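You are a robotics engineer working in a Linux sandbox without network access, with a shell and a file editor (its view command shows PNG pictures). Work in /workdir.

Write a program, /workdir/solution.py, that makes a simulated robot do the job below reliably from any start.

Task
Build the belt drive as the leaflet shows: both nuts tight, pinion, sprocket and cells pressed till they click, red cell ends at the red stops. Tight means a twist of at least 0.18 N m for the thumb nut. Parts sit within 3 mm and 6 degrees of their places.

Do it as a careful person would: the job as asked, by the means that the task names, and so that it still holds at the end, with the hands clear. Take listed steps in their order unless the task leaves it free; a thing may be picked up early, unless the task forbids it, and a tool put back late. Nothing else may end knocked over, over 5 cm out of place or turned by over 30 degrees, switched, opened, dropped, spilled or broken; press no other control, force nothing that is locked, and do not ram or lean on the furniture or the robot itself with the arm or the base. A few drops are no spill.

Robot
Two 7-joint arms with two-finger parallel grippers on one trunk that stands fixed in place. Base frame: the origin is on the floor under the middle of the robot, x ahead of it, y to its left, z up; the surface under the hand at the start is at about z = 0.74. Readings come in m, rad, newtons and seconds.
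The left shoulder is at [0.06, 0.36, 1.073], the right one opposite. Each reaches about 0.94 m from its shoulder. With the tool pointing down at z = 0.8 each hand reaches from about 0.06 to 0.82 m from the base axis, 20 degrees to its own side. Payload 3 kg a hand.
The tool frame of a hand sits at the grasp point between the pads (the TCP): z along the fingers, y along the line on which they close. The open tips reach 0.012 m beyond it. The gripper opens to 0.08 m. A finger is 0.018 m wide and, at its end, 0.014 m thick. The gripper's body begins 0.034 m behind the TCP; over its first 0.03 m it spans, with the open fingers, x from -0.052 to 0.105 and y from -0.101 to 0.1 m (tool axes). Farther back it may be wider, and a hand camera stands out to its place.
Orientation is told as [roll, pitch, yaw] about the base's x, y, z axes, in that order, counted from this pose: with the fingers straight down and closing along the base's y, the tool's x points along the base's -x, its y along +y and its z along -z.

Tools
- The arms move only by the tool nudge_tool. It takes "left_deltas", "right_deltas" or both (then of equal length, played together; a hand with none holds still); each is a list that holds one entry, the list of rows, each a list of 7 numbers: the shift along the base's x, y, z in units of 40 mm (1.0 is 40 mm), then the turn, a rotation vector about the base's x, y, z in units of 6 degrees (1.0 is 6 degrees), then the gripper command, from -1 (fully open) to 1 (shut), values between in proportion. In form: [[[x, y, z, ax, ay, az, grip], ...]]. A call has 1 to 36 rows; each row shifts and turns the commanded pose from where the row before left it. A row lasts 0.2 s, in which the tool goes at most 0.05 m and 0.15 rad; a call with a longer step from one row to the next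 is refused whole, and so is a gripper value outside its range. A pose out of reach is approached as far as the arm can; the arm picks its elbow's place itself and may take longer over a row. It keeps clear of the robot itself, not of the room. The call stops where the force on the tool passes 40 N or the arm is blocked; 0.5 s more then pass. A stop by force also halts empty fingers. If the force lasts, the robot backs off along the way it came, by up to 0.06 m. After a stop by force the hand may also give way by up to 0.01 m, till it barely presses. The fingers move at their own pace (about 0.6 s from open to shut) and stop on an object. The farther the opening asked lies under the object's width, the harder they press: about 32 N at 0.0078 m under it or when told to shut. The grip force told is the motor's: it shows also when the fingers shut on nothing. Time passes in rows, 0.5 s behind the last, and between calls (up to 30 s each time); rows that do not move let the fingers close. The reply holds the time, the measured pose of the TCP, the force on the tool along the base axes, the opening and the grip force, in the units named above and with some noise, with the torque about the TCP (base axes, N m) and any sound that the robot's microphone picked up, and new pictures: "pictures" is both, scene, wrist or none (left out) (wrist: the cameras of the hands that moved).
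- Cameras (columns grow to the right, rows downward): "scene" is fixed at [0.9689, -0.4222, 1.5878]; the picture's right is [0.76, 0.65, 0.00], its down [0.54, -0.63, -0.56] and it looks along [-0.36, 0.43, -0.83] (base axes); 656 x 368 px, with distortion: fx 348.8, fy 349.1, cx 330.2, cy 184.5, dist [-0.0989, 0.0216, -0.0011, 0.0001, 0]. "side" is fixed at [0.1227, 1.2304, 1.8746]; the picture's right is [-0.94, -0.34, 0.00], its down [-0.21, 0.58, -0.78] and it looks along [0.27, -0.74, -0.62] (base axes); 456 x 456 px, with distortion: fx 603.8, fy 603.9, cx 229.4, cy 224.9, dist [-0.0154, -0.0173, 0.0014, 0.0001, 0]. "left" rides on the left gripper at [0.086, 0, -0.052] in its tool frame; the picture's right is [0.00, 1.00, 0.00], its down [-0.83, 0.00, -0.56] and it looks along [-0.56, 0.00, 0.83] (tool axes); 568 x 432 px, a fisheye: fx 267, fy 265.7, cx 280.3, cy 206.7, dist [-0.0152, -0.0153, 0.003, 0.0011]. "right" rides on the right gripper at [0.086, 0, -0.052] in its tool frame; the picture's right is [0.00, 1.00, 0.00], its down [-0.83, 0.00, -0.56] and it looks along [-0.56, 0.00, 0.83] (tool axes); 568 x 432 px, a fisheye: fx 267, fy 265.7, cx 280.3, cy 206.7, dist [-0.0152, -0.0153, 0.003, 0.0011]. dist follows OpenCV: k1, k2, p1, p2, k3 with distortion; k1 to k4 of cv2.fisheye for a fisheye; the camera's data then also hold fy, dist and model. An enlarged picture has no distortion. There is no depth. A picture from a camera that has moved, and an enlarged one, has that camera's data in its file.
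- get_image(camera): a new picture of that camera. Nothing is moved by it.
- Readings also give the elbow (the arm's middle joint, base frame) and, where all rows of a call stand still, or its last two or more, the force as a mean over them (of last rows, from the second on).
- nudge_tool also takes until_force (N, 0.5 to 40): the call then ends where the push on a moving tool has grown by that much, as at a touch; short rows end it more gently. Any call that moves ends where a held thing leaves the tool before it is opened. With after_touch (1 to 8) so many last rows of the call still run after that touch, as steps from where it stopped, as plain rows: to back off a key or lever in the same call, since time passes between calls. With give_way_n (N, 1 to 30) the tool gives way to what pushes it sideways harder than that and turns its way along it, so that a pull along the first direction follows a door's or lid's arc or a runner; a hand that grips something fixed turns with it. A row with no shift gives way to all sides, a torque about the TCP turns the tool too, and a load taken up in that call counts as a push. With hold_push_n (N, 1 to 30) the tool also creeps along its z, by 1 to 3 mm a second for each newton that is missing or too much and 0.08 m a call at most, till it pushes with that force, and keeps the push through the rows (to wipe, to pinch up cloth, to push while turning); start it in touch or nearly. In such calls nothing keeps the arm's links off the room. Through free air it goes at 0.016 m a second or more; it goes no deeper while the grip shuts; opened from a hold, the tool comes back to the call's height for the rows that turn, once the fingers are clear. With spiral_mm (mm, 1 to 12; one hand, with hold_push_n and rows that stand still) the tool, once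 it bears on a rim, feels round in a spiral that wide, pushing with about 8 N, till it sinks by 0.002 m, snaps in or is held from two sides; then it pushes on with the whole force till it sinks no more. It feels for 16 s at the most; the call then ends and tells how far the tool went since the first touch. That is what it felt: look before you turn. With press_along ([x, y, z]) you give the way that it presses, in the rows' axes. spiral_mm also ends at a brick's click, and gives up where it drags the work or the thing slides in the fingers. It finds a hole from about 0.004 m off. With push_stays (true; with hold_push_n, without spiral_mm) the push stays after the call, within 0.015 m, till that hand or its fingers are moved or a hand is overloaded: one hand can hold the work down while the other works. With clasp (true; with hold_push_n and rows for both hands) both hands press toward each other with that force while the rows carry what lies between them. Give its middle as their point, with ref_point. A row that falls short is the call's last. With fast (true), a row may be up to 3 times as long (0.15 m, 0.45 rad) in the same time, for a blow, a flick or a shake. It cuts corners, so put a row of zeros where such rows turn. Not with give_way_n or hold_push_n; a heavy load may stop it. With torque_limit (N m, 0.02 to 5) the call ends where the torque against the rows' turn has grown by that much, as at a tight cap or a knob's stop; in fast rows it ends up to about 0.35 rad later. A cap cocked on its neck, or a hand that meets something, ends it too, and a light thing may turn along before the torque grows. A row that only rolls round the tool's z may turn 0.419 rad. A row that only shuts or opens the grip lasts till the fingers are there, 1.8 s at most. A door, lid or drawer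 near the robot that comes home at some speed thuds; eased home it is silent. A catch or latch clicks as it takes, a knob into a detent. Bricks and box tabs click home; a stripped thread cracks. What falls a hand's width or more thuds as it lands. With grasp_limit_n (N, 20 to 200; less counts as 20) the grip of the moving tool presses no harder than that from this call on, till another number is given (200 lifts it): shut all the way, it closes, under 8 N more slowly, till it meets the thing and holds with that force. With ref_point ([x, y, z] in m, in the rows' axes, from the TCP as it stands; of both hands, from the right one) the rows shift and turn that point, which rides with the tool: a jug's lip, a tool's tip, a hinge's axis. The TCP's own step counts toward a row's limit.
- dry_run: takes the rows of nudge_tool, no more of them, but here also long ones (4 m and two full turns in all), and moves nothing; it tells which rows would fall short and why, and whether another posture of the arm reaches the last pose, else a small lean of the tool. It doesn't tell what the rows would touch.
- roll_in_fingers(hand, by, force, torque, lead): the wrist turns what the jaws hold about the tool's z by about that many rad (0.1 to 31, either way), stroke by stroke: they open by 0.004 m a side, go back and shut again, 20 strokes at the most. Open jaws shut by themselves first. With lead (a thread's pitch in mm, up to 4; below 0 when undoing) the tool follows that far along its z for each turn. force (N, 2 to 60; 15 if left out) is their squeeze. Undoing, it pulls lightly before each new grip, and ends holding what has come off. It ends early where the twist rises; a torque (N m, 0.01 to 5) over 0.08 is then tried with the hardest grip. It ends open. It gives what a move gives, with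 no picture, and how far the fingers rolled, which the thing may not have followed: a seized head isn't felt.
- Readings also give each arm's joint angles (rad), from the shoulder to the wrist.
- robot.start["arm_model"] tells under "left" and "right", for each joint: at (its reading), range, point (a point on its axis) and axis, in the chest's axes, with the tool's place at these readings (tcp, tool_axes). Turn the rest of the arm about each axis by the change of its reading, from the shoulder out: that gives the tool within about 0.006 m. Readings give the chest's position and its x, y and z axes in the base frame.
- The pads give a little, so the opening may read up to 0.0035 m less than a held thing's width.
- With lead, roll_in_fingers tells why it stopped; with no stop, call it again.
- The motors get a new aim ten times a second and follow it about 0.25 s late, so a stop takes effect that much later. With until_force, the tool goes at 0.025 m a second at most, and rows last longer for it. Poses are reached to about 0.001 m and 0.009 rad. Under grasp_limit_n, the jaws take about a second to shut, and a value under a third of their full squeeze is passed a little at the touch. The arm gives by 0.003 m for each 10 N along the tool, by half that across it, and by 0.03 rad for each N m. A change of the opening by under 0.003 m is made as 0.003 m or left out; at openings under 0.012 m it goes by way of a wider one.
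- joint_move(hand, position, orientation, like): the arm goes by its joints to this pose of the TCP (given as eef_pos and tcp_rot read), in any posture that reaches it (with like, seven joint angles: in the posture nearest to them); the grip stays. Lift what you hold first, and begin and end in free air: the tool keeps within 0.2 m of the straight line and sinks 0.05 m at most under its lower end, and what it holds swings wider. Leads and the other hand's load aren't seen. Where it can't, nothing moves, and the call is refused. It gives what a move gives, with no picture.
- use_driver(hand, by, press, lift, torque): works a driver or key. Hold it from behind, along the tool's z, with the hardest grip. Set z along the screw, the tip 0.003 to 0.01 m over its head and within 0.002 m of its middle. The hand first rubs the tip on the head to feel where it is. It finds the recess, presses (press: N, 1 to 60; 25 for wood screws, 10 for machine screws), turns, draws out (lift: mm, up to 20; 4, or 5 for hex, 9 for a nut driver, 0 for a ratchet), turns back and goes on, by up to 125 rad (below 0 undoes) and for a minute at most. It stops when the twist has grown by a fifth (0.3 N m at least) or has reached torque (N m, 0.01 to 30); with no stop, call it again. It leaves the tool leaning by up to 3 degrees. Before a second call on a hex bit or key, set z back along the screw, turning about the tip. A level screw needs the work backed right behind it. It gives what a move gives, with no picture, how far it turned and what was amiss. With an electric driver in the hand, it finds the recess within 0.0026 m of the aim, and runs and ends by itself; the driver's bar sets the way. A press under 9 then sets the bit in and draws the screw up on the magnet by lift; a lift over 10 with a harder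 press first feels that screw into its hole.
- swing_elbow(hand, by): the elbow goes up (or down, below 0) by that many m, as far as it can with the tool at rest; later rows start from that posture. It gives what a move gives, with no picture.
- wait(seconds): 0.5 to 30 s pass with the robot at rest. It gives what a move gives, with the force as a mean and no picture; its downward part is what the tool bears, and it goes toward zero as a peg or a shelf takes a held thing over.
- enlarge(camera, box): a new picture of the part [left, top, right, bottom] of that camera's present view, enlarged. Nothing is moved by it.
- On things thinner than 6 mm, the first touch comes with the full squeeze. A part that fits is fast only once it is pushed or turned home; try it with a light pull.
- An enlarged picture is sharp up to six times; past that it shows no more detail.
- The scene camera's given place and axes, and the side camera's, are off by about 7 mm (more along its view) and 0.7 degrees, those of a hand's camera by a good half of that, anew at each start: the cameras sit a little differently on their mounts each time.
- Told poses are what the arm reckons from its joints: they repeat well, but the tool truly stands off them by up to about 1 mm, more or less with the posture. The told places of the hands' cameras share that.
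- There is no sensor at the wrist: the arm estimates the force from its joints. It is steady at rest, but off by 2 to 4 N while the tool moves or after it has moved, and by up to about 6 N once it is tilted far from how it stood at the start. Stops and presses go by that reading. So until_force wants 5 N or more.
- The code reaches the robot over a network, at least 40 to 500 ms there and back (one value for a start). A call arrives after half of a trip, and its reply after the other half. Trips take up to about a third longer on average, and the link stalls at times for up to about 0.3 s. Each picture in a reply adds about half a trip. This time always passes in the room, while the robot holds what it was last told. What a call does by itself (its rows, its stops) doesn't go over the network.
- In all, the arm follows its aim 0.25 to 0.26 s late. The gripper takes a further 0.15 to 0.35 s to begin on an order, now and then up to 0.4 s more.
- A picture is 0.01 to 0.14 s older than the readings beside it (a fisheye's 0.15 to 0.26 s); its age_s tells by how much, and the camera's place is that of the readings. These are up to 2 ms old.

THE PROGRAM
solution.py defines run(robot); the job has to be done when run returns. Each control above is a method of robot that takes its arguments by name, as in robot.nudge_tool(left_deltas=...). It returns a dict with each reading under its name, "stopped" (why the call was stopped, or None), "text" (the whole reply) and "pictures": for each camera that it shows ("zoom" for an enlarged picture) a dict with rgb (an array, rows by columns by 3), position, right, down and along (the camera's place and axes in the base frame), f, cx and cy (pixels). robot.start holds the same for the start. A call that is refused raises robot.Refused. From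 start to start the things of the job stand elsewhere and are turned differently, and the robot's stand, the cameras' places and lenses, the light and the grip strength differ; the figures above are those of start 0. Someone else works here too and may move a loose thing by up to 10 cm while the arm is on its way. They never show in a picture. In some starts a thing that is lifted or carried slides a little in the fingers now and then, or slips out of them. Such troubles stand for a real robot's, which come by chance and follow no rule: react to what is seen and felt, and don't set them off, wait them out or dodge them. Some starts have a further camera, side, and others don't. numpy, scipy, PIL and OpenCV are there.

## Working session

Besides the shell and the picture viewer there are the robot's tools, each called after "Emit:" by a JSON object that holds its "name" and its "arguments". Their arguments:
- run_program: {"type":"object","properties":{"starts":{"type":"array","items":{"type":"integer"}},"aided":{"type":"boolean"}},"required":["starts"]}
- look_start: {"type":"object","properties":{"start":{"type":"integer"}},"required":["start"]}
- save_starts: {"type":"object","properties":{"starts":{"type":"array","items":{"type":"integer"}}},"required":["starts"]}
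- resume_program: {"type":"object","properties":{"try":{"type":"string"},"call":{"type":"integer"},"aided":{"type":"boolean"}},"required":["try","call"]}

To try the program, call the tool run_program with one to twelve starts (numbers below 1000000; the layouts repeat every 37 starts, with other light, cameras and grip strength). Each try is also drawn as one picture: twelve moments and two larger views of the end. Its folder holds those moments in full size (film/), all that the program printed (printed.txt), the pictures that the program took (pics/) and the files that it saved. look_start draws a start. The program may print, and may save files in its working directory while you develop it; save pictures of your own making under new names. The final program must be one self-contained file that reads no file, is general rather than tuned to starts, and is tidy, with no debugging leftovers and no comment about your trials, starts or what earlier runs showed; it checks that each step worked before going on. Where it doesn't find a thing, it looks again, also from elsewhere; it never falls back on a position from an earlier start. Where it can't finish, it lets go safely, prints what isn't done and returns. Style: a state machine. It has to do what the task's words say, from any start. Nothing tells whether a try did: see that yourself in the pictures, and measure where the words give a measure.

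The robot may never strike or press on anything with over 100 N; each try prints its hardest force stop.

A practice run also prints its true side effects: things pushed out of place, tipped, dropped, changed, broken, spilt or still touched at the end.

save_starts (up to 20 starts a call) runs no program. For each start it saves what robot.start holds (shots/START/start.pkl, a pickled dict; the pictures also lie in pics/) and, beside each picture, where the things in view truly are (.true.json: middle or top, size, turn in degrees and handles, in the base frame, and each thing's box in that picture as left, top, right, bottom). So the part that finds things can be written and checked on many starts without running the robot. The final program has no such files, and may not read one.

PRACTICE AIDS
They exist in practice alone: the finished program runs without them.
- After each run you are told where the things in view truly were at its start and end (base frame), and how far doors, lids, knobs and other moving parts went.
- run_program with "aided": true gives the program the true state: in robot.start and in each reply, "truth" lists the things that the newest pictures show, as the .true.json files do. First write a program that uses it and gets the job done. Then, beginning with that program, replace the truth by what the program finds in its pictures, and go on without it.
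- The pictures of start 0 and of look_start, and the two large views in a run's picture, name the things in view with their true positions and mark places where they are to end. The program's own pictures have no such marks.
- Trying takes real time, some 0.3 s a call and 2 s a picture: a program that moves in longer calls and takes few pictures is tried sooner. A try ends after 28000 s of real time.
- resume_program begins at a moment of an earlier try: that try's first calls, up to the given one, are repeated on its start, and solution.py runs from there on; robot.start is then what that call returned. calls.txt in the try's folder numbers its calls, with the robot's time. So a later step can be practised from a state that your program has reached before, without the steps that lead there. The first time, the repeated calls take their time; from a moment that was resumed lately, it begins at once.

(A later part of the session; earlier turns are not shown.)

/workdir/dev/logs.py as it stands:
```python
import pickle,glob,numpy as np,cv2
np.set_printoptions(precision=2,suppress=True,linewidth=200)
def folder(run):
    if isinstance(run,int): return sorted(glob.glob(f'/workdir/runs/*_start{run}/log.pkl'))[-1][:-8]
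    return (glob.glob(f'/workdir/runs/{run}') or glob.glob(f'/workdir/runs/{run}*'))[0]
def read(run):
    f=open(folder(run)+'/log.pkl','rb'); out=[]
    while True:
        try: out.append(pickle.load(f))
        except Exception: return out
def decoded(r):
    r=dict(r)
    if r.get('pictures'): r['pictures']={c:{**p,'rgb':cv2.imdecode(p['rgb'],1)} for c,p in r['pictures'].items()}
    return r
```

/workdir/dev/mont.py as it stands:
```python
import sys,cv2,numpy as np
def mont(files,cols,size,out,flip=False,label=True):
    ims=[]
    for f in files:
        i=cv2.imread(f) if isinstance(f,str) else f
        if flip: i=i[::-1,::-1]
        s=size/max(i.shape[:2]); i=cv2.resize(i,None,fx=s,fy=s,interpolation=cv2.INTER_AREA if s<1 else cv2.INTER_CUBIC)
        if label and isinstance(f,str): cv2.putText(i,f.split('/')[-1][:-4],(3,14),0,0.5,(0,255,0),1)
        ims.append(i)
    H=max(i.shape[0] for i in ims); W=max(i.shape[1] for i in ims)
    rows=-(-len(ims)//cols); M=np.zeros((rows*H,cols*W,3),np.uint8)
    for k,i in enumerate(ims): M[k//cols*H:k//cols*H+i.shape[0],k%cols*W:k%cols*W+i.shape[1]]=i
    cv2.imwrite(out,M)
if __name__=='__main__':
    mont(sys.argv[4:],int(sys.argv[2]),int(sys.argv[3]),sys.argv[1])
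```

```bash
cd /workdir; cat src/60_plan.py src/65_pilot.py
```

```text
# ------------------------------------------------------------------------------ planning

SPARE_OPENING, BACK_OFF = 8, 20
STAGING_COST, PUSHING_COST = 12, 20
SPINS = np.array([pose(rotation=turn(Z * angle * DEG)) for angle in np.arange(0, 360, 7.5)])


@dataclass(frozen=True, eq=False)
class Grasp:
    """The tool's pose in the part's frame, the width between the pads, and the lean in degrees.

    The lean is infinite for a part that is held by its ends.  With a skew, the closing pads
    first turn the lying part by that much about the vertical.
    """
    tool: np.ndarray
    width: float
    lean: float
    cost: float = 0.0
    skew: float = 0.0

    @property
    def opening(self):
        if math.isinf(self.lean):
            return self.width + SPARE_OPENING + 2 * bool(self.skew)
        return (self.width + 18 * abs(math.sin(self.skew))) / math.cos(self.skew) + SPARE_OPENING

    def fits(self, opening):
        """Whether shut fingers stand as far apart as they do on the part."""
        return -4 < opening - self.width < 3


def pinch(contact, attitude):
    return pose(contact, attitude @ POINTING_DOWN) @ pose(-PAD_CENTRE * Z)


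def dip(lean, room):
    """How far leaning fingers are drawn back, so that their corners clear what lies under them."""
    return max(0.0, (12 - PAD_CENTRE) * abs(math.cos(lean * DEG)) + 9 * abs(math.sin(lean * DEG)) - room + 1.5)


def bridge_grasps():
    for y, yaw, lean, roll in itertools.product((0, 47, -47, 88, -88), (90, -90), range(-50, 51, 10), (0, 6, -6)):
        attitude = turn(Y * roll * DEG) @ turn(Z * yaw * DEG) @ turn(Y * lean * DEG)
        contact = (0, y, BRIDGE.heights[0] + dip(lean, 7))
        yield Grasp(pinch(contact, attitude), BRIDGE.width, lean, (y / 70) ** 2 + abs(roll) / 4)


def standing_grasps(kind, upright):
    most = 60 if kind.disc else 170
    for (rank, height), lean, back in itertools.product(enumerate(kind.heights), range(-most, most + 1, 10), (0, 3.5)):
        if upright or kind.reversible:
            contact = height + max(back, dip(lean, height - kind.disc))
        else:
            contact = height - max(back, dip(lean, kind.length - height))
        yield Grasp(pinch(contact * Z, turn(Y * lean * DEG)), kind.width, lean, 0.5 * rank + 2 * back)


def lying_grasps(kind):
    slender = kind.length > 2 * kind.width
    skews = (0, 20, -20, 32, -32, 40, -40, 48, -48) if slender else (0,)
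    leans = (*range(-170, 171, 10), 45, -45, 135, -135)
    for (rank, height), lean, back, skew in itertools.product(enumerate(kind.heights), leans, (0, 2.5), skews):
        if not (skew and (back or abs(height - kind.length / 2) > 1)):
            contact = (np.sign(lean) * max(back, dip(lean - 90, kind.width / 2)), 0, height)
            cost = 0.5 * rank + back + abs(skew) / 8
            yield Grasp(pinch(contact, turn(Y * lean * DEG)), kind.width, lean, cost, skew * DEG)
    if slender:
        slants = ((0, 0), (4, 0), (-4, 0), (0, 14), (0, -14), (0, 26), (0, -26))
        for back, (aside, skew), yaw in itertools.product((3, 6), slants, (90, -90)):
            tool = pinch((back, aside, kind.length / 2), turn(Y * 90 * DEG) @ turn(Z * yaw * DEG))
            yield Grasp(tool, kind.length, math.inf, (back + abs(aside)) / 2 + abs(skew) / 6, skew * DEG)


def grasps(kind, place):
    if kind is BRIDGE:
        return bridge_grasps()
    return standing_grasps(kind, place[2, 2] > 0) if abs(place[2, 2]) > 0.75 else lying_grasps(kind)


def same_places(kind, place, flips=False):
    """All frames in which a part looks as it does at this place, the first with its y level."""
    if kind is BRIDGE:
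        return place[None]
    up = place[2, :3]
    frames = place @ pose(rotation=turn(Z * math.atan2(up[1], up[0]) * (abs(up[2]) < 0.9999))) @ SPINS
    if flips and kind.reversible:
        return np.concatenate([frames, frames @ pose(kind.length * Z, turn(X * math.pi))])
    return frames


def backed_off(tools, distance=BACK_OFF):
    return tools @ pose(-distance * Z)


def near(tools, tool, distance, angle):
    return ((np.linalg.norm(tools[..., :3, 3] - tool[:3, 3], axis=-1) < distance)
            & ((tools[..., :3, :3] * tool[:3, :3]).sum((-1, -2)) > 1 + 2 * math.cos(angle)))


def avoidance(poses, spoiled):
    """The cost of being near poses that were already tried in vain."""
    return sum(8.0 * near(poses, tried, 8, 20 * DEG) for tried in spoiled)


@dataclass
class Choice:
    """A pose of the tool, how far above it the hand has to stop, and what it costs."""
    tool: np.ndarray = None
    lift: float = 0.0
    cost: float = math.inf


def choose(arm, relief, tools, grasp, costs=0.0, drop=0.0):
    """The best of some tool poses at which the fingers can close or open on a part, and back off."""
    def needed_lift(some, berth):
        return np.max([np.zeros(len(some)), -relief.clearance(some, grasp.opening, berth),
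                       -relief.clearance(some, grasp.width, berth),
                       -relief.clearance(backed_off(some), grasp.opening, berth)], axis=0)

    costs = costs + arm.strain(tools)
    order = np.argsort(costs)[:np.isfinite(costs).sum()]
    order = order[relief.gaps(tools[order], finger_points(round(grasp.opening)), TIGHT[0]) > -drop]
    best = Choice()
    for batch in map(list, itertools.batched(order, 8)):
        if costs[batch[0]] >= best.cost:
            break
        for berth, extra in ((TIGHT, 5.0), (FAIR, 1.5), (ROOMY, 0.0)):
            lift = needed_lift(tools[batch], berth)
            cost = np.where(lift > drop, np.inf, costs[batch] + extra + lift / 30)
            index = cost.argmin()
            if cost[index] < best.cost:
                best = Choice(tools[batch[index]], float(lift[index]), float(cost[index]))
            if np.isinf(cost[index]):
                break
    return best


def choose_seat(arm, relief, step, seat, grasp):
    """How the hand can bring a part that it holds like this to its seat."""
    if abs(grasp.lean) > step.lean + 2 or (step.kind is NUT and math.hypot(*grasp.tool[:2, 3]) > 1.5):
        return Choice()
    tools = same_places(step.kind, shifted(seat, step.rest * Z)) @ grasp.tool
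    costs = 1.0 * ~near(tools, arm.pose, math.inf, 5 * DEG) if arm.load else 0.0
    return choose(arm, relief, tools, replace(grasp, skew=0), costs, step.drop)


def free_spots(arm, bench, relief):
    """A few clear, flat spots near the arm for setting a part down."""
    spots = apply(bench.plate, grid(np.arange(-240, 80, 20), arm.side * np.arange(0, 330, 20), [0]).reshape(-1, 3))
    spots[:, 2] = bench.floor(spots)
    spots = spots[np.argsort(np.linalg.norm(spots - apply(bench.plate, (-110, 170 * arm.side, 0)), axis=1))]
    disc, chosen = np.c_[28 * sunflower(60), np.zeros(60)], []
    for spot in spots:
        clear = relief.gaps(pose(spot)[None], disc, 12)[0] > -1 and np.ptp(bench.floor(spot + 1.4 * disc)) < 1
        if clear and all(np.linalg.norm(spot - other) > 70 for other in chosen):
            chosen.append(spot)
    return chosen[:3]


def choose_stage(arm, relief, kind, spots, grasp, slant=0.0):
    """How the hand can set a part down to take it anew: so that it will right itself, or else lying.

    With a slant, one side of the part comes down first.
    """
    tilts = [] if kind is CELL else [(0, 0)]
    if kind not in (CELL, BRIDGE):
        tipping = math.atan2(kind.shape.solids[0].radius, kind.length / 2)
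        tilts += [(share * tipping, 4 * abs(share)) for share in (0.3, -0.3, 0.55, -0.55)]
    if kind is not BRIDGE:
        tilts += [(side * 90 * DEG, 3 if kind is CELL else 3 + STAGING_COST) for side in (-1, 1)]
    places, costs = [], []
    for spot, (tilt, cost) in itertools.product(spots, tilts):
        attitude = turn(Y * (tilt + slant))
        offsets = (kind.shape.points - kind.shape.middle) @ attitude.T
        place = pose(-offsets[:, 2].min() * Z, attitude) @ pose(-kind.shape.middle)
        places.append(pose(spot) @ SPINS[::3] @ place)
        costs += [cost] * len(SPINS[::3])
    if not places:
        return Choice()
    tools = np.concatenate(places) @ grasp.tool
    return choose(arm, relief, tools, replace(grasp, skew=0), np.array(costs), drop=4.0 if slant else 1.0)


@dataclass
class Plan:
    part: Part = None
    arm: Arm = None
    grasp: Grasp = Grasp(None, 0, 0)
    pick: np.ndarray = None
    cost: float = math.inf
    push: np.ndarray = None


def plan_pick(arms, bench, part, step, spoiled=()):
    """The best way to pick a part up: for its seat if that can be done, else for setting it down anew."""
    relief, frames, best = bench.relief(but=part), same_places(part.kind, part.pose, flips=True), Plan(part)
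    for arm in arms:
        spots, here = free_spots(arm, bench, relief), arm.pose
        far_side = 1.5 * (arm.side * apply(inverse(bench.plate), part.middle)[1] < -20)
        for grasp in sorted(grasps(part.kind, part.pose), key=lambda grasp: grasp.cost + abs(grasp.lean) / 100):
            if grasp.cost + far_side >= best.cost:
                continue
            tools = turned_about(part.middle, turn(Z * grasp.skew)) @ frames @ grasp.tool
            costs = grasp.cost + far_side + 1.0 * ~near(tools, here, 110, 10 * DEG) + avoidance(tools, spoiled)
            if (costs + arm.strain(tools)).min() >= best.cost:
                continue
            pick = choose(arm, relief, tools, grasp, costs)
            if pick.cost >= best.cost:
                continue
            cost = pick.cost + choose_seat(arm, relief, step, bench.plate @ step.seat, grasp).cost
            if pick.cost + STAGING_COST < min(cost, best.cost):
                cost = min(cost, pick.cost + STAGING_COST + choose_stage(arm, relief, part.kind, spots, grasp).cost)
            if cost < best.cost:
                best = Plan(part, arm, grasp, pick.tool, cost)
    return best


@functools.cache
def pushing_poses(opening):
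    """Poses for a push along x, with the toe of a finger (of both, if shut) at the origin; and their costs."""
    tools, costs, tips = [], [], finger_points(opening)
    rolls = range(-45, 46, 3) if opening else range(-21, 22, 3)
    for yaw, lean, roll in itertools.product(range(0, 360, 10), range(-40, 41, 8), rolls):
        attitude = turn(Z * yaw * DEG) @ turn(X * roll * DEG) @ turn(Y * lean * DEG) @ POINTING_DOWN
        for pusher in [tips[side * tips[:, 1] > 0] for side in (-1, 1) if side * roll < 7] if opening else [tips]:
            points = pusher @ attitude.T
            toe = points[points[:, 2] < points[:, 2].min() + 6]
            tools.append(pose(-np.array([toe[:, 0].max(), toe[:, 1].mean(), toe[:, 2].min()]), attitude))
            costs.append(3 * abs(math.sin(2 * yaw * DEG)) + 8 * max(0, -attitude[0, 2]) + 40 / (np.ptp(toe[:, 1]) + 1))
    return np.array(tools), np.array(costs)


def pushing_frame(part, way):
    """A frame under a part's middle with its x along the way of a push."""
    return pose((*part.middle[:2], part.points[:, 2].min() + 1), turn(Z * math.atan2(way[1], way[0])))


def pushes(arm, part, frame, relief):
    """The ways in which a finger can come down behind a part, the best first: cost, tool and opening."""
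    alone, found = Relief([part], -math.inf), []
    breadth = np.ptp(apply(inverse(frame), part.points)[:, 1])
    asides = (0, 9, -9, 18, -18) if breadth > 35 and abs(part.pose[2, 2]) < 0.5 else (0,)
    for opening in (0, FULL_OPENING):
        poses, costs = pushing_poses(opening)
        inside = shifted(frame, 35 * unit(arm.shoulder - frame[:3, 3]))
        poses, costs = (some[arm.strain(inside @ poses) < 10] for some in (poses, costs))
        for aside, behind in itertools.product(asides, (8, 14, 22, 30)):
            tools = frame @ pose((-behind, aside, 0)) @ poses
            total = costs + arm.strain(tools) + behind / 20 + abs(aside) / 8
            best = np.argsort(total)[:(total < 30).sum()]
            best = best[relief.gaps(tools[best], BODY_POINTS[::50], FAIR[1]) > -8][:200]
            tools, total = tools[best], total[best]
            tools[:, 2, 3] += 1 - relief.clearance(tools, opening, FAIR)
            bites = -alone.gaps(pose(behind * frame[:3, 0]) @ tools, finger_points(opening), 1)
            found += [(cost + max(10 - bite, 0), tool, opening)
                      for cost, tool, bite in zip(total, tools, bites) if bite > 3]
    return sorted(found, key=lambda option: option[0])


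def pushing_ways(bench, part):
    """Directions for a push, each with its cost: along the bench's edges, and by the axis of a lying part."""
    lying = abs(part.pose[2, 2]) < 0.5
    heading = unit(part.pose[:3, 2] * (1, 1, 0)) if lying else bench.plate[:3, 0]
    ways = [(turn(Z * eighth * 45 * DEG) @ heading, 2.0 * lying * (eighth % 2)) for eighth in range(8)]
    edges = [turn(Z * quarter * 90 * DEG) @ bench.plate[:3, 0] for quarter in range(4)]
    return ways + [(edge, 1.0) for edge in edges if max(edge @ way for way, _ in ways) < math.cos(6 * DEG)]


def plan_push(arms, bench, part, step, spoiled):
    """The best way to push a cramped part to where it can be taken, or at least toward the open."""
    everything, others, best = bench.relief(), bench.relief(but=part), Plan(part)
    start, middle, core = part.pose, part.middle, 0.75 * part.shape.points + 0.25 * part.shape.middle
    for (way, extra), arm in itertools.product(pushing_ways(bench, part), arms):
        frame, inward = pushing_frame(part, way), bench.open_side(middle) @ way
        if inward < -0.5 or others.gaps(shifted(start, 6 * way)[None], core, 1)[0] < -1.5:
            continue
        options = pushes(arm, part, frame, everything)
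        for distance in (6, 15, 35, 60):
            strokes = np.array([pose(shift * way) for shift in ticks(5, distance + 5, 6)])
            while options and (np.isinf(arm.strain(strokes[-1] @ options[0][1]))
                               or others.clearance(strokes @ options[0][1], options[0][2], FAIR).min() < 0):
                options.pop(0)
            if not options or others.gaps(strokes[:-1] @ start, core, 1).min() < -1.5:
                break
            cost, tool, opening = options[0]
            cost = PUSHING_COST + cost / 2 + extra + 3 * (distance < 10) + avoidance(frame, spoiled)
            cost += (0.35 - inward) * distance / 20
            after = math.inf
            if cost < best.cost and bench.floor(middle + (distance + 8) * way) == bench.floor(middle):
                part.pose = shifted(start, distance * way)
                after = plan_pick(arms, bench, part, step).cost
                part.pose = start
            cost += min(after, 36) / 3 + (20 if inward < 0.35 and after > PUSHING_COST + 10 * inward else 0)
            if cost < best.cost:
                best = Plan(part, arm, Grasp(None, opening, 0), tool, cost, strokes[-1, :3, 3])
    return best


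def vantage(arm, origin, x, y, height, pitch, yaw):
    """A pose over a point; the right hand's is the mirror image of the left hand's."""
    return pose((origin[0] + x, origin[1] + arm.side * y, height), attitude_of(Y * pitch * DEG, arm.side * yaw * DEG))


class Pilot:
    """Takes the hands over the bench without touching anything."""

    def __init__(self, arms, bench):
        self.arms, self.bench = arms, bench

    def headroom(self, arm, tools):
        """How far the hand and its load could sink from the worst of some poses."""
        relief, tools = self.bench.relief(), np.array(tools)
        openings = ticks(*sorted((arm.opening, arm.asked_opening)), 30)
        gaps = [relief.clearance(tools, opening, ROOMY) for opening in openings]
        if arm.load:
            gaps.append(relief.gaps(tools @ arm.load.pose, arm.load.shape.points, ROOMY[0]))
        return np.min(gaps)

    def hover(self, arm, tool):
        """The pose, raised till the hand and its load are well clear of everything."""
        return shifted(tool, max(0, 5 - self.headroom(arm, [tool])) * Z)

    def fly(self, arm, goal, tolerance=2.0):
        """Up, across and down to a pose in free air."""
        def raised(tool, level):
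            return shifted(tool, max(0, level - tool[2, 3]) * Z)

        start = arm.pose
        level = min(start[2, 3], goal[2, 3])
        if not near(start, goal, 90, 20 * DEG):
            level = max(level, self.bench.plate[2, 3] + 80)
        across = [shifted(tool, (level - tool[2, 3]) * Z) for tool in arm.route([goal], pace=15)]
        level += max(0, 4 - self.headroom(arm, across))
        corners = [raised(tool, level) for tool in (start, goal) if tool[2, 3] < level - 0.5]
        arm.move(*corners, goal, tolerance=tolerance)

    def reach(self, arm, goal, tolerance):
        """Flies to a pose; an arm whose joints get to their ends on the way is lifted and straightened first."""
        try:
            self.fly(arm, goal, tolerance)
        except OutOfReach:
            for _ in range(4):
                rise = max(0, self.bench.plate[2, 3] + 230 - arm.pose[2, 3])
                arm.nudge(arm.route([shifted(arm.pose, rise * Z)], pace=20))
            if arm.pose[2, 3] > self.bench.plate[2, 3] + 170:
                arm.straighten(arm.within_reach(pose(arm.pose[:3, 3], POINTING_DOWN))[:3, 3])
            self.fly(arm, goal, tolerance)

    def park(self, arm):
        """Takes a hand out of the way, to a place high above the board's end."""
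        home = pose((680, self.bench.plate[1, 3] + 430 * arm.side, 1000), POINTING_DOWN)
        if arm.miss(home) > 30:
            self.reach(arm, home, tolerance=20)
        if arm.twist > 0.4:
            arm.straighten(home[:3, 3])

    def travel(self, arm, goal, tolerance=2.0):
        for other in self.arms:
            if other is not arm or arm.twist > 1.8:
                self.park(other)
        self.reach(arm, goal, tolerance)

    def approach(self, arm, *goals):
        """Comes down on the first goal from above and feels its way on; tells whether it touched something."""
        self.travel(arm, self.hover(arm, goals[0]), tolerance=0.8)
        return arm.feel_towards(*goals)

    def parallel_vantages(self, arm, tool):
        """Pairs of poses with the same attitude to measure from: one off to a side, and one at the pose given."""
        def awkwardness(option):
            return option[2, 3] / 20 + min(arm.strain(option), 50)

        sideways, main = unit(tool[:3, 1] * (1, 1, 0)), self.hover(arm, tool)
        options = [self.hover(arm, arm.within_reach(shifted(tool, 20 * Z + side * 55 * sideways))) for side in (-1, 1)]
        return [[option, main] for option in sorted(options, key=awkwardness)]

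    def crossed_vantages(self, arm, thing):
        """Pairs of upright poses over a thing that are a quarter turn apart, the least turn from here first."""
        over = pose((*thing.middle[:2], thing.points[:, 2].max() + 30))
        tools = [self.hover(arm, arm.within_reach(tool)) for tool in over @ SPINS[::6] @ pose(rotation=POINTING_DOWN)]
        pairs = [sorted((tool, tools[index - 2]), key=arm.turn_to) for index, tool in enumerate(tools)]
        return sorted(pairs, key=lambda pair: arm.turn_to(pair[1]))

    def clearest_views(self, arm, pairs, thing):
        """Close pictures of a thing from that pair of poses which shows it best, an earlier pair for choice."""
        def flaw(tool):
            seen = arm.view_from(tool).sees(thing.points, self.bench.screens(but=thing)).mean()
            return max(0.0, 0.95 - seen) + min(arm.strain(tool), 100) / 100

        flaws = [0.02 * rank + sum(map(flaw, pair)) for rank, pair in enumerate(pairs)]
        return self.close_views(arm, pairs[np.argmin(flaws)], thing.points)

    def close_views(self, arm, vantages, points):
        views = []
        for vantage in vantages:
            self.travel(arm, vantage)
            views.append(arm.look_closely(points))
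        return views

    def views_round(self, arm, origin, places):
        """Wide pictures from some places round a point, with the fingers open."""
        arm.asked_opening, views = FULL_OPENING, []
        for place in places:
            self.travel(arm, self.hover(arm, arm.within_reach(vantage(arm, origin, *place))), tolerance=8)
            views.append(arm.look())
        return views
```

```bash
cd /workdir; for s in 259 260 261 262 264; do echo "=== $s"; cut -c1-200 runs/029_start$s/spy.txt | grep -v "^ *$" | grep -E "DROP|FAILED|Trouble|not|cannot|no longer|Done" | head -70; done
```

```text
=== 259
Trouble in 'aim': the right arm was stopped: stopped in row 5 (right hand): the held thing left the tool; the commanded pose is now the measured one.
 DROP cell from (-91.8,-48.7,80.0) w0 to (218.5,-223.8,-14.0) t45 (-79.3,-77.4,-5.0) t73
Trouble in 'aim': the right arm was stopped: INJ.
Done: press the first cell in.
 DROP cell from (-96.8,37.6,75.2) w0 to (-97.2,35.7,-5.0) t147 (-40.3,-38.4,10.0) t70
Trouble in 'aim': the right arm was stopped: INJ.
Done: press the second cell in.
Done: set the motor in its well.
Done: press the pinion on.
 DROP white bush from (-21.0,10.0,119.9) w0 to (-18.2,39.5,13.0) t0
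Trouble in 'aim': the left arm was stopped: INJ.
Done: put the white bush on.
 DROP yellow bush from (77.6,36.8,90.4) w0 to (77.8,36.4,5.0) t0
Trouble in 'aim': the left arm was stopped: INJ.
Done: put the yellow bush on.
Done: put the blue bush on.
 DROP white gear from (-5.4,-76.5,111.6) w0 to (3.6,-124.5,2.0) t16
Trouble in 'aim': the right arm was stopped: INJ.
Done: put the white gear on.
 DROP yellow gear from (52.0,-54.5,117.8) w0 to (94.7,-61.6,-3.0) t167
Trouble in 'aim': the right arm was stopped: INJ.
FAILED put the yellow gear on (85.7,-22.6,-4.0) t180
 DROP blue gear from (-127.8,-206.4,84.5) w0 to (-139.5,-214.3,2.0) t13
Trouble in 'aim': the right arm was stopped: INJ.
Done: put the blue gear on.
Done: put the bridge on.
 DROP thumb nut from (15.2,62.6,114.2) w0 to (38.0,180.5,-5.0) t0 (-16.2,46.5,7.0) t180
Trouble in 'aim': the left arm was stopped: INJ.
Done: tighten the first nut.
 DROP thumb nut from (-16.0,-15.4,87.2) w0 to (24.9,86.5,68.0) t0 (-16.3,-16.5,7.0) t180
Trouble in 'aim': the left arm was stopped: INJ.
FAILED tighten the second nut (24.9,86.5,68.0) t0 (-19.4,-131.5,-5.0) t180
Done: press the sprocket on.
=== 260
 DROP cell from (-50.8,-38.3,43.8) w0 to (-324.1,-34.1,-14.0) t120 (133.1,-336.9,-5.0) t0
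Trouble in 'aim': the right arm was stopped: INJ.
Done: press the first cell in.
Done: press the second cell in.
 DROP motor from (-40.7,67.7,80.0) w0 to (-390.1,-10.2,-7.0) t90
Trouble in 'aim': the left arm was stopped: INJ.
The motor is not on its seat.
The motor is not to be found.
FAILED set the motor in its well (-514.1,97.8,-701.0) t90
 DROP white bush from (-14.9,88.3,116.7) w0 to (-13.1,96.0,13.0) t0
Trouble in 'aim': the left arm was stopped: INJ.
Done: put the white bush on.
Done: put the yellow bush on.
Done: put the blue bush on.
 DROP white gear from (18.6,20.4,100.2) w0 to (4.9,9.1,24.0) t53
Trouble in 'aim': the right arm was stopped: INJ.
The white gear is not on its seat.
The white gear is no longer where it was.
The white gear is no longer where it was.
The white gear is no longer where it was.
The white gear is not to be found.
FAILED put the white gear on (4.9,9.1,24.0) t53
Done: put the yellow gear on.
 DROP blue gear from (-68.6,-149.9,106.6) w0 to (-74.0,-153.0,13.0) t18
Trouble in 'aim': the right arm was stopped: INJ.
Done: put the blue gear on.
 DROP bridge from (110.9,48.2,90.9) w0 to (121.9,0.1,0.0) t0
Trouble in 'aim': the left arm was stopped: INJ.
Done: put the bridge on.
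Done: tighten the first nut.
 DROP thumb nut from (47.8,-4.0,119.9) w0 to (57.9,10.1,7.0) t0 (25.9,87.1,68.0) t0
Trouble in 'aim': the left arm was stopped: INJ.
The thumb nut cannot be taken where it seems to be.
The thumb nut is not on its seat.
The thumb nut is no longer where it was.
The thumb nut cannot be taken where it seems to be.
The thumb nut cannot be taken where it seems to be.
The thumb nut is no longer where it was.
The thumb nut is no longer where it was.
The thumb nut is not to be found.
FAILED tighten the second nut (57.9,10.1,7.0) t0 (25.9,87.1,68.0) t0
 DROP sprocket from (-79.3,-308.1,80.0) w0 to (-78.9,-308.0,-5.0) t0
Trouble in 'aim': the right arm was stopped: INJ.
Done: press the sprocket on.
=== 261
 DROP cell from (-54.3,-97.8,80.0) w0 to (62.2,-146.5,-5.0) t0 (-29.8,-146.5,-5.0) t122
Trouble in 'aim': the right arm was stopped: INJ.
Trouble in 'aim': the right arm was stopped: stopped in row 3 (right hand): the held thing left the tool; the commanded pose is now the measured one.
Done: press the first cell in.
The cell is not to be found.
FAILED press the second cell in (-39.9,-38.5,10.0) t4 (-559.9,-31.8,-614.0) t90
 DROP motor from (-204.6,101.1,51.8) w0 to (-204.9,100.4,1.0) t0
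Trouble in 'aim': the left arm was stopped: INJ.
Trouble in 'set_down': the left arm was stopped: stopped in row 2 (left hand): the force on the tool passed its limit at 41 N (the readings are from after the stop); the commanded pose is now the meas
Trouble in 'aim': the left arm was stopped: stopped in row 1 (left hand): the held thing left the tool; the commanded pose is now the measured one.
Done: set the motor in its well.
 DROP pinion from (-31.9,68.0,81.5) w0 to (-29.9,77.5,5.0) t0
Trouble in 'aim': the left arm was stopped: INJ.
Done: press the pinion on.
 DROP white bush from (-15.1,48.9,117.7) w0 to (-4.9,77.5,13.0) t0
Trouble in 'aim': the left arm was stopped: INJ.
Done: put the white bush on.
Done: put the yellow bush on.
 DROP blue bush from (47.1,8.8,137.5) w0 to (49.1,20.5,21.0) t0
Trouble in 'aim': the left arm was stopped: INJ.
Done: put the blue bush on.
 DROP white gear from (-144.5,-223.6,49.3) w0 to (-143.8,-224.6,-8.0) t12
Trouble in 'aim': the right arm was stopped: INJ.
Done: put the white gear on.
Done: put the yellow gear on.
Done: put the blue gear on.
Trouble in 'aim': the left arm was stopped: stopped in row 10 (left hand): the held thing left the tool; the commanded pose is now the measured one.
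Done: put the bridge on.
Done: tighten the first nut.
 DROP thumb nut from (47.2,-37.2,124.2) w0 to (26.1,88.5,68.0) t0 (82.1,-41.5,0.0) t158
Trouble in 'aim': the left arm was stopped: INJ.
      roll (683.1,-94.5,846.4) fingers rolled: 1.745 ed: the grip shut on nothing [('(684.0,82.0,829.0)', -110.0, 0), ('(683.0,-94.0,830.0)', 153.0, 180)]
      roll (684.2,-94.1,850.8) fingers rolled: 0.0 s are shut, and hold nothing [('(684.0,82.0,829.0)', -110.0, 0), ('(684.0,-94.0,829.0)', 153.0, 180)]
      roll (683.6,-93.8,850.8) fingers rolled: 0.0 s are shut, and hold nothing [('(684.0,82.0,829.0)', -110.0, 0), ('(684.0,-94.0,829.0)', 153.0, 180)]
      roll (684.3,-94.7,850.9) fingers rolled: 0.0 s are shut, and hold nothing [('(684.0,82.0,829.0)', -110.0, 0), ('(684.0,-94.0,829.0)', 153.0, 180)]
Done, but not felt to be fast: tighten the second nut.
Done: press the sprocket on.
=== 262
 DROP cell from (-42.8,-74.8,95.6) w0 to (-21.8,-89.1,7.0) t0 (55.9,-324.2,-5.0) t0
Trouble in 'aim': the right arm was stopped: INJ.
Done: press the first cell in.
 DROP cell from (-91.1,23.5,80.0) w0 to (-96.7,14.0,-5.0) t151 (-39.8,-38.1,10.0) t1
Trouble in 'aim': the right arm was stopped: INJ.
Done: press the second cell in.
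 DROP motor from (-50.6,0.8,101.0) w0 to (-100.7,-7.0,2.0) t90
Trouble in 'aim': the right arm was stopped: INJ.
Done: set the motor in its well.
Done: press the pinion on.
Done: put the white bush on.
 DROP yellow bush from (-10.0,19.1,126.9) w0 to (-7.7,40.9,6.0) t90
Trouble in 'aim': the left arm was stopped: INJ.
Done: put the yellow bush on.
Done: put the blue bush on.
 DROP white gear from (2.3,11.9,113.0) w0 to (2.3,10.9,8.0) t0
Trouble in 'aim': the right arm was stopped: INJ.
The white gear is no longer where it was.
The white gear is not on its seat.
The white gear is no longer where it was.
The white gear cannot be taken where it seems to be.
The white gear cannot be taken where it seems to be.
The white gear is not to be found.
FAILED put the white gear on (2.3,10.9,8.0) t0
Done: put the yellow gear on.
 DROP blue gear from (-103.4,-217.5,63.2) w0 to (-102.0,-219.0,5.0) t0
Trouble in 'aim': the right arm was stopped: INJ.
Done: put the blue gear on.
 DROP bridge from (-29.0,-93.7,117.7) w0 to (-20.7,-0.1,13.0) t22
Trouble in 'aim': the right arm was stopped: INJ.
Done: put the bridge on.
 DROP thumb nut from (26.1,87.4,103.9) w0 to (166.5,167.7,-5.0) t0 (-15.6,86.9,7.0) t180
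Trouble in 'aim': the left arm was stopped: INJ.
Done: tighten the first nut.
Trouble in 'pick_up': the hand touched something on its way to the thumb nut.
Trouble in 'set_down': the left arm did not reach its goal.
The thumb nut is no longer where it was.
The thumb nut is no longer where it was.
The thumb nut is not to be found.
FAILED tighten the second nut (26.4,87.9,68.0) t0 (-611.5,216.6,-708.0) t0
 DROP sprocket from (26.4,-40.5,107.8) w0 to (-67.8,-87.0,1.0) t120
Trouble in 'aim': the right arm was stopped: INJ.
Trouble in 'pick_up': the hand touched something on its way to the sprocket.
Trouble in 'pick_up': the hand touched something on its way to the sprocket.
The sprocket cannot be taken where it seems to be.
The sprocket is not on its seat.
The sprocket cannot be taken where it seems to be.
The sprocket cannot be taken where it seems to be.
The sprocket is not to be found.
FAILED press the sprocket on (-71.8,-84.0,-4.0) t177
=== 264
Done: press the first cell in.
Done: press the second cell in.
Trouble in 'aim': the left arm was stopped: stopped in row 7 (left hand): the held thing left the tool; the commanded pose is now the measured one.
Trouble in 'aim': the left arm was stopped: stopped in row 7 (left hand): the held thing left the tool; the commanded pose is now the measured one.
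The motor is no longer where it was.
The motor is not on its seat.
 DROP motor from (26.2,57.5,51.0) w0 to (26.0,57.9,13.0) t0
Trouble in 'aim': the left arm was stopped: INJ.
Done: set the motor in its well.
Done: press the pinion on.
Done: put the white bush on.
 DROP yellow bush from (54.8,35.8,115.5) w0 to (58.0,45.9,17.0) t0
Trouble in 'aim': the left arm was stopped: INJ.
Done: put the yellow bush on.
Done: put the blue bush on.
 DROP white gear from (64.4,-44.2,114.5) w0 to (67.2,-72.1,5.0) t26
Trouble in 'aim': the right arm was stopped: INJ.
Done: put the white gear on.
Done: put the yellow gear on.
Done: put the blue gear on.
Done: put the bridge on.
 DROP thumb nut from (26.4,88.2,103.7) w0 to (2.9,128.8,-5.0) t180 (174.8,217.1,-10.0) t54
Trouble in 'aim': the left arm was stopped: INJ.
Trouble in 'set_down': the left arm was stopped: stopped in row 19 (left hand): the held thing left the tool; the commanded pose is now the measured one.
Done: tighten the first nut.
 DROP thumb nut from (-37.7,23.6,98.8) w0 to (5.1,6.8,7.0) t0 (25.0,88.9,68.0) t0
Trouble in 'aim': the left arm was stopped: INJ.
The thumb nut is not on its seat.
The thumb nut cannot be taken where it seems to be.
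The thumb nut cannot be taken where it seems to be.
The thumb nut is not to be found.
FAILED tighten the second nut (5.1,6.8,7.0) t0 (25.0,88.9,68.0) t0
 DROP sprocket from (-62.7,-255.9,84.3) w0 to (-62.6,-255.2,3.0) t0
Trouble in 'aim': the right arm was stopped: INJ.
Done: press the sprocket on.
```

```bash
cd /workdir; cat dev/rec.py; cat dev/replay.py; cat dev/calls.py; cat dev/mk.sh
```

```text
# ---- development only: record everything
import pickle, time, sys, io, os, glob
class Recorder:
    def __init__(s, robot):
        s.robot, s.start, s.Refused, s.n, s.t0 = robot, robot.start, robot.Refused, 0, time.time()
        s.f = open('log.pkl', 'wb'); s.put('start', {}, robot.start)
    def put(s, name, k, r):
        r = dict(r)
        if r.get('pictures'): r['pictures'] = {c: {**p, 'rgb': cv2.imencode('.jpg', np.asarray(p['rgb']), [cv2.IMWRITE_JPEG_QUALITY, 97, cv2.IMWRITE_JPEG_SAMPLING_FACTOR, cv2.IMWRITE_JPEG_SAMPLING_FACTOR_444])[1]} for c, p in r['pictures'].items()}
        pickle.dump((name, k, r, time.time() - s.t0, time.process_time()), s.f); s.f.flush()
    def __getattr__(s, name):
        def call(**k):
            r = getattr(s.robot, name)(**k); s.n += 1; s.put(name, k, r); return r
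        return call
def _consts():
    d = {'kind:' + k.name: k for k in KIT}; d.update({'shape:' + k.name: k.shape for k in KIT}); d.update({f'step{i}': s for i, s in enumerate(STEPS)})
    d.update(LEAFLET=LEAFLET, BASKET=BASKET, PLATE=PLATE)
    d.update({'class:' + n: c for n, c in globals().items() if isinstance(c, type) and c.__module__ == __name__})
    return d
def freeze(job):
    names = {id(v): k for k, v in _consts().items()}; names[id(job.link.robot)] = 'robot'
    class P(pickle.Pickler):
        def persistent_id(s, o): return names.get(id(o))
    job.link.readings.pop('pictures', None)
    for a in job.arms: a.picture = {**a.picture, 'rgb': np.broadcast_to(np.uint8(0), np.shape(a.picture['rgb']))[:, :, :0]}
    b = io.BytesIO(); P(b).dump(job); return b.getvalue()
def thaw(data, robot):
    d = _consts(); d['robot'] = robot
    class U(pickle.Unpickler):
        def persistent_load(s, k): return d[k]
    return U(io.BytesIO(data)).load()
def _f(v): return '(' + ','.join('%.1f' % x for x in np.ravel(v)) + ')'
def _tilt(T): return angle_between(T[:3, 2], Z) / DEG
def _diff(shape, a, b): return _f(apply(a, shape.middle) - apply(b, shape.middle)) + ' rot' + _f(rotation_vector(a[:3, :3] @ b[:3, :3].T) / DEG)
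def spy(owner, name, show):
    get = owner.get if isinstance(owner, dict) else lambda n: getattr(owner, n)
    f = get(name)
    def g(*a, **k):
        r = f(*a, **k); t = show(r, *a, **k)
        if t: print('     ', t, flush=True)
        return r
    if isinstance(owner, dict): owner[name] = g
    else: setattr(owner, name, g)
def _after(l, c, k, r):
    h = k['hand']
    if c == 'joint_move': return 'straighten %s %s' % (h, _f(r[h + '_joint angles']))
    t = l.robot.get_image(camera=h).get('truth') or [] if 'truth' in l.robot.start else []
    p = np.array(r[h + '_eef_pos']) * 1e3
    return 'roll %s %s %s' % (_f(p), ' '.join(x[-28:] for x in r['text'].splitlines() if x.startswith(('fingers', 'stopped', 'heard'))), [(_f(np.array(x['centre']) * 1e3), x.get('yaw'), x.get('tilt')) for x in t if x['name'] == 'thumb nut' and x['centre'][2] > .8])
def instrument():
    G = globals()
    if __name__ != 'full':
        import builtins
        spyfile = open('spy.txt', 'w')
        def both(*a, **k):
            builtins.print(*a, file=spyfile, flush=True)
            if not a[0].startswith(('[', ' ', 'Done') + ('Trouble', 'The ', 'Not done') * bool(DROP)): builtins.print(' '.join(map(str, a))[:220])
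        G['print'] = both
    spy(Link, 'call', lambda r, l, c, **k: c in ('roll_in_fingers', 'joint_move') and _after(l, c, k, r))
    spy(Bench, 'find_again', lambda r, b, p, v: 'seen %s %.2f at %s tilt %.1f moved %s' % (p.kind.name, r.score, _f(apply(inverse(b.plate) @ r.pose, p.shape.middle)), _tilt(r.pose), _f(apply(r.pose, p.shape.middle) - p.middle)))
    spy(Bench, 'find_on_seat', lambda r, b, st, seat, v: 'seated? %.2f %s' % (r.score, _diff(st.kind.shape, r.pose, seat)))
    spy(Bench, 'measure_seat', lambda r, b, st, v: 'seat ' + _diff(st.kind.shape, r, b.plate @ st.seat))
    spy(Bench, 'find_parts', lambda r, b, *a, **k: 'missing %s' % [k.name for k in b.missing()])
    spy(Bench, 'find_on_top', lambda r, b, *a, **k: 'on top: missing %s' % [k.name for k in b.missing()])
    spy(G, 'find_in_hand', lambda r, k, e, *a: 'in hand %.2f %s' % (r.score, _diff(k.shape, r.pose, e)))
    spy(G, 'calibrate', lambda r, *a: 'plate %s %.2f' % (_f(r.pose[:3, 3]), r.support))
    for _n in ('plan_pick', 'plan_push'): spy(G, _n, lambda r, *a, **k: len(a) > 4 and (r.arm and ('' if r.push is None else 'PUSH ' + _f(r.push)) + 'plan %s cost %.1f lean %.0f skew %.0f tilt %.0f st %.0f' % (r.arm.name, r.cost, r.grasp.lean, r.grasp.skew / DEG, 180 - _tilt(r.pick), r.arm.posture(r.pick)[0]) or 'no plan'))
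    spy(Arm, 'feel_towards', lambda r, a, *g, **k: r and 'touch, off by %s' % _f(a.pose[:3, 3] - g[-1][:3, 3]))
    spy(Arm, 'push_down', lambda r, a, f, *g, **k: 'push %s %s z %.1f clicks %d %s' % (f, k, a.pose[2, 3], a.link.clicks, r['stopped'] or ''))
    out = open('states.pkl', 'wb')
    for name in STATES:
        def wrap(f):
            @functools.wraps(f)
            def g(job):
                rec = job.link.robot
                print('[%d] %s t%.0f' % (rec.n, f.__name__, job.link.readings['time_s']), flush=True)
                pickle.dump((rec.n, f.__name__, freeze(job)), out); out.flush()
                return f(job)
            return g
        setattr(Job, name, wrap(getattr(Job, name)))
STATES = [n for n in 'find_plate survey search_for_part choose_part inspect pick_up set_down aim insert release press tighten verify recover finish push_out regrip look_near_by look_all_over look_on_top'.split() if hasattr(Job, n)]
def states(folder):
    f = open(folder + '/states.pkl', 'rb'); out = []
    while True:
        try: out.append(pickle.load(f))
        except Exception: return out
def run(robot):
    rec = Recorder(robot); instrument()
    if RESUME:
        folder, n, name = RESUME[:3]
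        data = [d for k, s, d in states(glob.glob('/workdir/runs/' + folder)[0]) if k == n and s == name][-1]
        job = thaw(data, rec); job.link.readings.update(robot.start)
        if len(RESUME) > 3: job.steps = job.steps[:RESUME[3]]
        job.run(getattr(job, name))
    else:
        job = Job(rec); job.steps = job.steps[:NSTEPS] if isinstance(NSTEPS, int) else [STEPS[i] for i in NSTEPS]
        if DROP: inject(job, int(np.asarray(job.arms[0].picture['rgb']).sum()))
        job.run(job.find_plate)
    if TWIST and not job.steps and 'truth' in robot.start: twist_test(job)
def twist_test(job):
    arm = job.arms[0]
    tools = np.array([job.bench.plate @ in_row(POST_Y, 79) @ pose(rotation=attitude_of(0 * Z, a * DEG)) for a in (90, -90, 0)]); T = tools[arm.strain(tools).argmin()]
    yaw = lambda: [x['yaw'] for x in job.link.robot.get_image(camera=arm.name)['truth'] if x['name'] == 'thumb nut' and abs(x['centre'][1] * 1e3 - T[1, 3]) < 9]
    arm.set_fingers(36); job.pilot.approach(arm, shifted(T, 25 * Z), T); out = [yaw()]
    for by, tq in ((2, 0.18), (2, 0.4)):
        t = job.link.robot.roll_in_fingers(hand=arm.name, by=by, lead=math.copysign(1, by), torque=tq, force=60); job.link.readings.update(t)
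        print('TW', by, tq, yaw(), ' | '.join(x[:150] for x in t['text'].splitlines() if x.startswith(('fingers', 'stopped', 'heard'))))
        arm.asked_opening = arm.opening
    print('TW0', out); arm.set_fingers(36); arm.move(shifted(arm.pose, 30 * Z)); job.pilot.park(arm)
TWIST = False
NSTEPS = 99
RESUME = None
def plan_for(arms, bench, parts, step, spoiled):
    p = min((plan_pick(arms, bench, part, step, spoiled) for part in parts), key=lambda p: p.cost)
    return min(p, plan_push(arms, bench, p.part, step, spoiled), key=lambda p: p.cost) if p.cost > 25 else p
DROP = 0
def inject(job, seed):
    """development only: lets each part fall once on its way, and goes on after a failed step"""
    rng = np.random.default_rng(seed); st = {'step': None}; nudge = Arm.nudge; aim = Job.aim; finish = Job.finish
    def truth(kind, arm):
        word = {'cell': 'cell', 'motor': 'can motor', 'pinion': 'pinion', 'bridge': 'bridge', 'thumb nut': 'nut', 'sprocket': 'sprocket'}.get(kind.name, kind.name)
        t = job.link.robot.get_image(camera='scene').get('truth') or []
        return ' '.join('%s t%s' % (_f(apply(inverse(job.bench.plate), 1e3 * np.array(x['centre']))), x.get('tilt', 0)) for x in t if word in x['name'] and 'holder' not in x['name'])
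    @functools.wraps(aim)
    def new_aim(j):
        if st['step'] is not j.step:
            st.update(step=j.step, armed=j.step.kind.pale or rng.random() < DROP, plate=rng.random() < (0.8 if j.step.kind.pale else 0.5))
        st['on'] = True
        try: return aim(j)
        finally: st['on'] = False
    def new_nudge(arm, poses, **options):
        if not (st.get('on') and st['armed'] and arm.load and not options): return nudge(arm, poses, **options)
        local = np.array([apply(inverse(job.bench.plate), p[:3, 3]) for p in poses[:36]])
        ok = np.arange(len(local)) >= 2
        if st['plate']: ok &= (abs(local[:, 0]) < 65) & (abs(local[:, 1]) < 105)
        if not ok.any() or rng.random() < (0.4 if st['plate'] else 0.1): return nudge(arm, poses, **options)
        k = rng.choice(np.flatnonzero(ok)); st['armed'] = False; rows = arm.rows(poses[:k + 2]); g = rows[-1][6]
        wide = 1 - 2 * min(80, arm.opening + 10) / 80; rows += [[0] * 6 + [wide]] * 2
        for r in rows[max(0, k - 2):]: r[6] = wide
        arm.link.call('nudge_tool', **{arm.name + '_deltas': [rows]})
        r = dict(arm.link.call('nudge_tool', **{arm.name + '_deltas': [[[0] * 6 + [g]]]})); r['stopped'] = 'INJ'
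        print(' DROP', job.step.kind.name, 'from', _f(local[k]), 'w%.0f' % arm.opening, 'to', truth(job.step.kind, arm))
        return r
    @functools.wraps(finish)
    def new_finish(j):
        if not j.steps or not j.bench: return finish(j)
        print('FAILED', j.step.title, truth(j.step.kind, j.arm)); i = STEPS.index(j.step); rest = j.steps[1:]; j.steps = j.steps[:1]; finish(j)
        gone = {2: [3], 4: [7], 5: [8], 6: [9, 13], 9: [13], 10: [11, 12]}.get(i, [])
        j.steps = [s for s in rest if STEPS.index(s) not in gone]; j.start_step()
        return j.choose_part if j.steps else None
    Job.aim, Arm.nudge, Job.finish = new_aim, new_nudge, new_finish
import full, functools
from full import *
from full import _f as F_,_diff as D_,_tilt as T_
from logs import *
from mont import mont
class Run:
    """a recorded try: its states and the pictures taken in each"""
    def __init__(s,run):
        s.dir=folder(run); s.name=s.dir.split('/')[-1]; s.L=read(run); s.S=states(s.dir)
    def job(s,k): return thaw(s.S[k][2],None)
    def where(s,name): return [k for k,x in enumerate(s.S) if x[1]==name]
    def views(s,k,job=None):
        job=job or s.job(k); n0=s.S[k][0]; n1=s.S[k+1][0] if k+1<len(s.S) else len(s.L)-1; out=[]
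        for n,kw,r,*_ in s.L[n0+1:n1+1]:
            job.link.readings.update(r)
            if n in('enlarge','get_image'):
                a=next(a for a in job.arms if a.name==kw['camera']); p=decoded(r)['pictures']; v=a.view(p.get('zoom') or p[a.name]); v.arm=a; out.append(v)
        return job,out
def draw(v,things,col=(255,0,255),sp=1.5):
    im=v.rgb[:,:,::-1].copy()
    for n,(shape,T) in enumerate(things):
        P,_,_=shape.outline(apply(inverse(T),v.eye),sp); P=apply(T,P); P=P[v.sees(P)]
        for a in v.project(P): cv2.circle(im,tuple(np.int32(a*16)),22,[col,(0,255,0),(0,255,255)][n%3],-1,cv2.LINE_AA,4)
    return im
# calls.py run first last [full]
import sys
from logs import *
import numpy as np
L=read(sys.argv[1] if not sys.argv[1].isdigit() else int(sys.argv[1])); a,b=int(sys.argv[2]),int(sys.argv[3]); full=len(sys.argv)>4
f=lambda v,k=1,p=1:'('+','.join('%.*f'%(p,k*x) for x in np.ravel(v))+')'
for i in range(a,min(b+1,len(L))):
    n,k,r,w,c=L[i]
    if n in('enlarge','get_image'): print(i,n); continue
    h=k.get('hand') or ('left' if 'left_deltas' in k else 'right')
    rows=k.get(h+'_deltas'); o={x:y for x,y in k.items() if 'deltas' not in x and x not in('hand','press_along')}
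    d='' if rows is None else '%d rows d%s g%.0f'%(len(rows[0]),f(np.sum(rows[0],0)[:3],40),(1-rows[0][-1][6])*40)
    extra=[l for l in r['text'].splitlines() if not l.startswith(('left_','right_','time_s','chest'))]
    print(i,n[:5],h[0],d,o or '','t%.0f'%r['time_s'],f(r[h+'_eef_pos'],1e3),f(r[h+'_tcp_rot'],57.3,0),'F',f(r[h+'_force'],1,0),'w%.1f'%(r[h+'_width']*1e3),(f(r[h+'_joint angles'],1,2) if full else ''),' | '.join(extra)[:420 if full else 260])
#!/bin/bash
# mk.sh [python line appended]
cd /workdir && python3 dev/build.py && cat dev/core.py dev/rec.py > solution.py && echo "$1" >> solution.py && cat dev/core.py dev/rec.py > dev/full.py && python3 -c "import solution" && echo built
```

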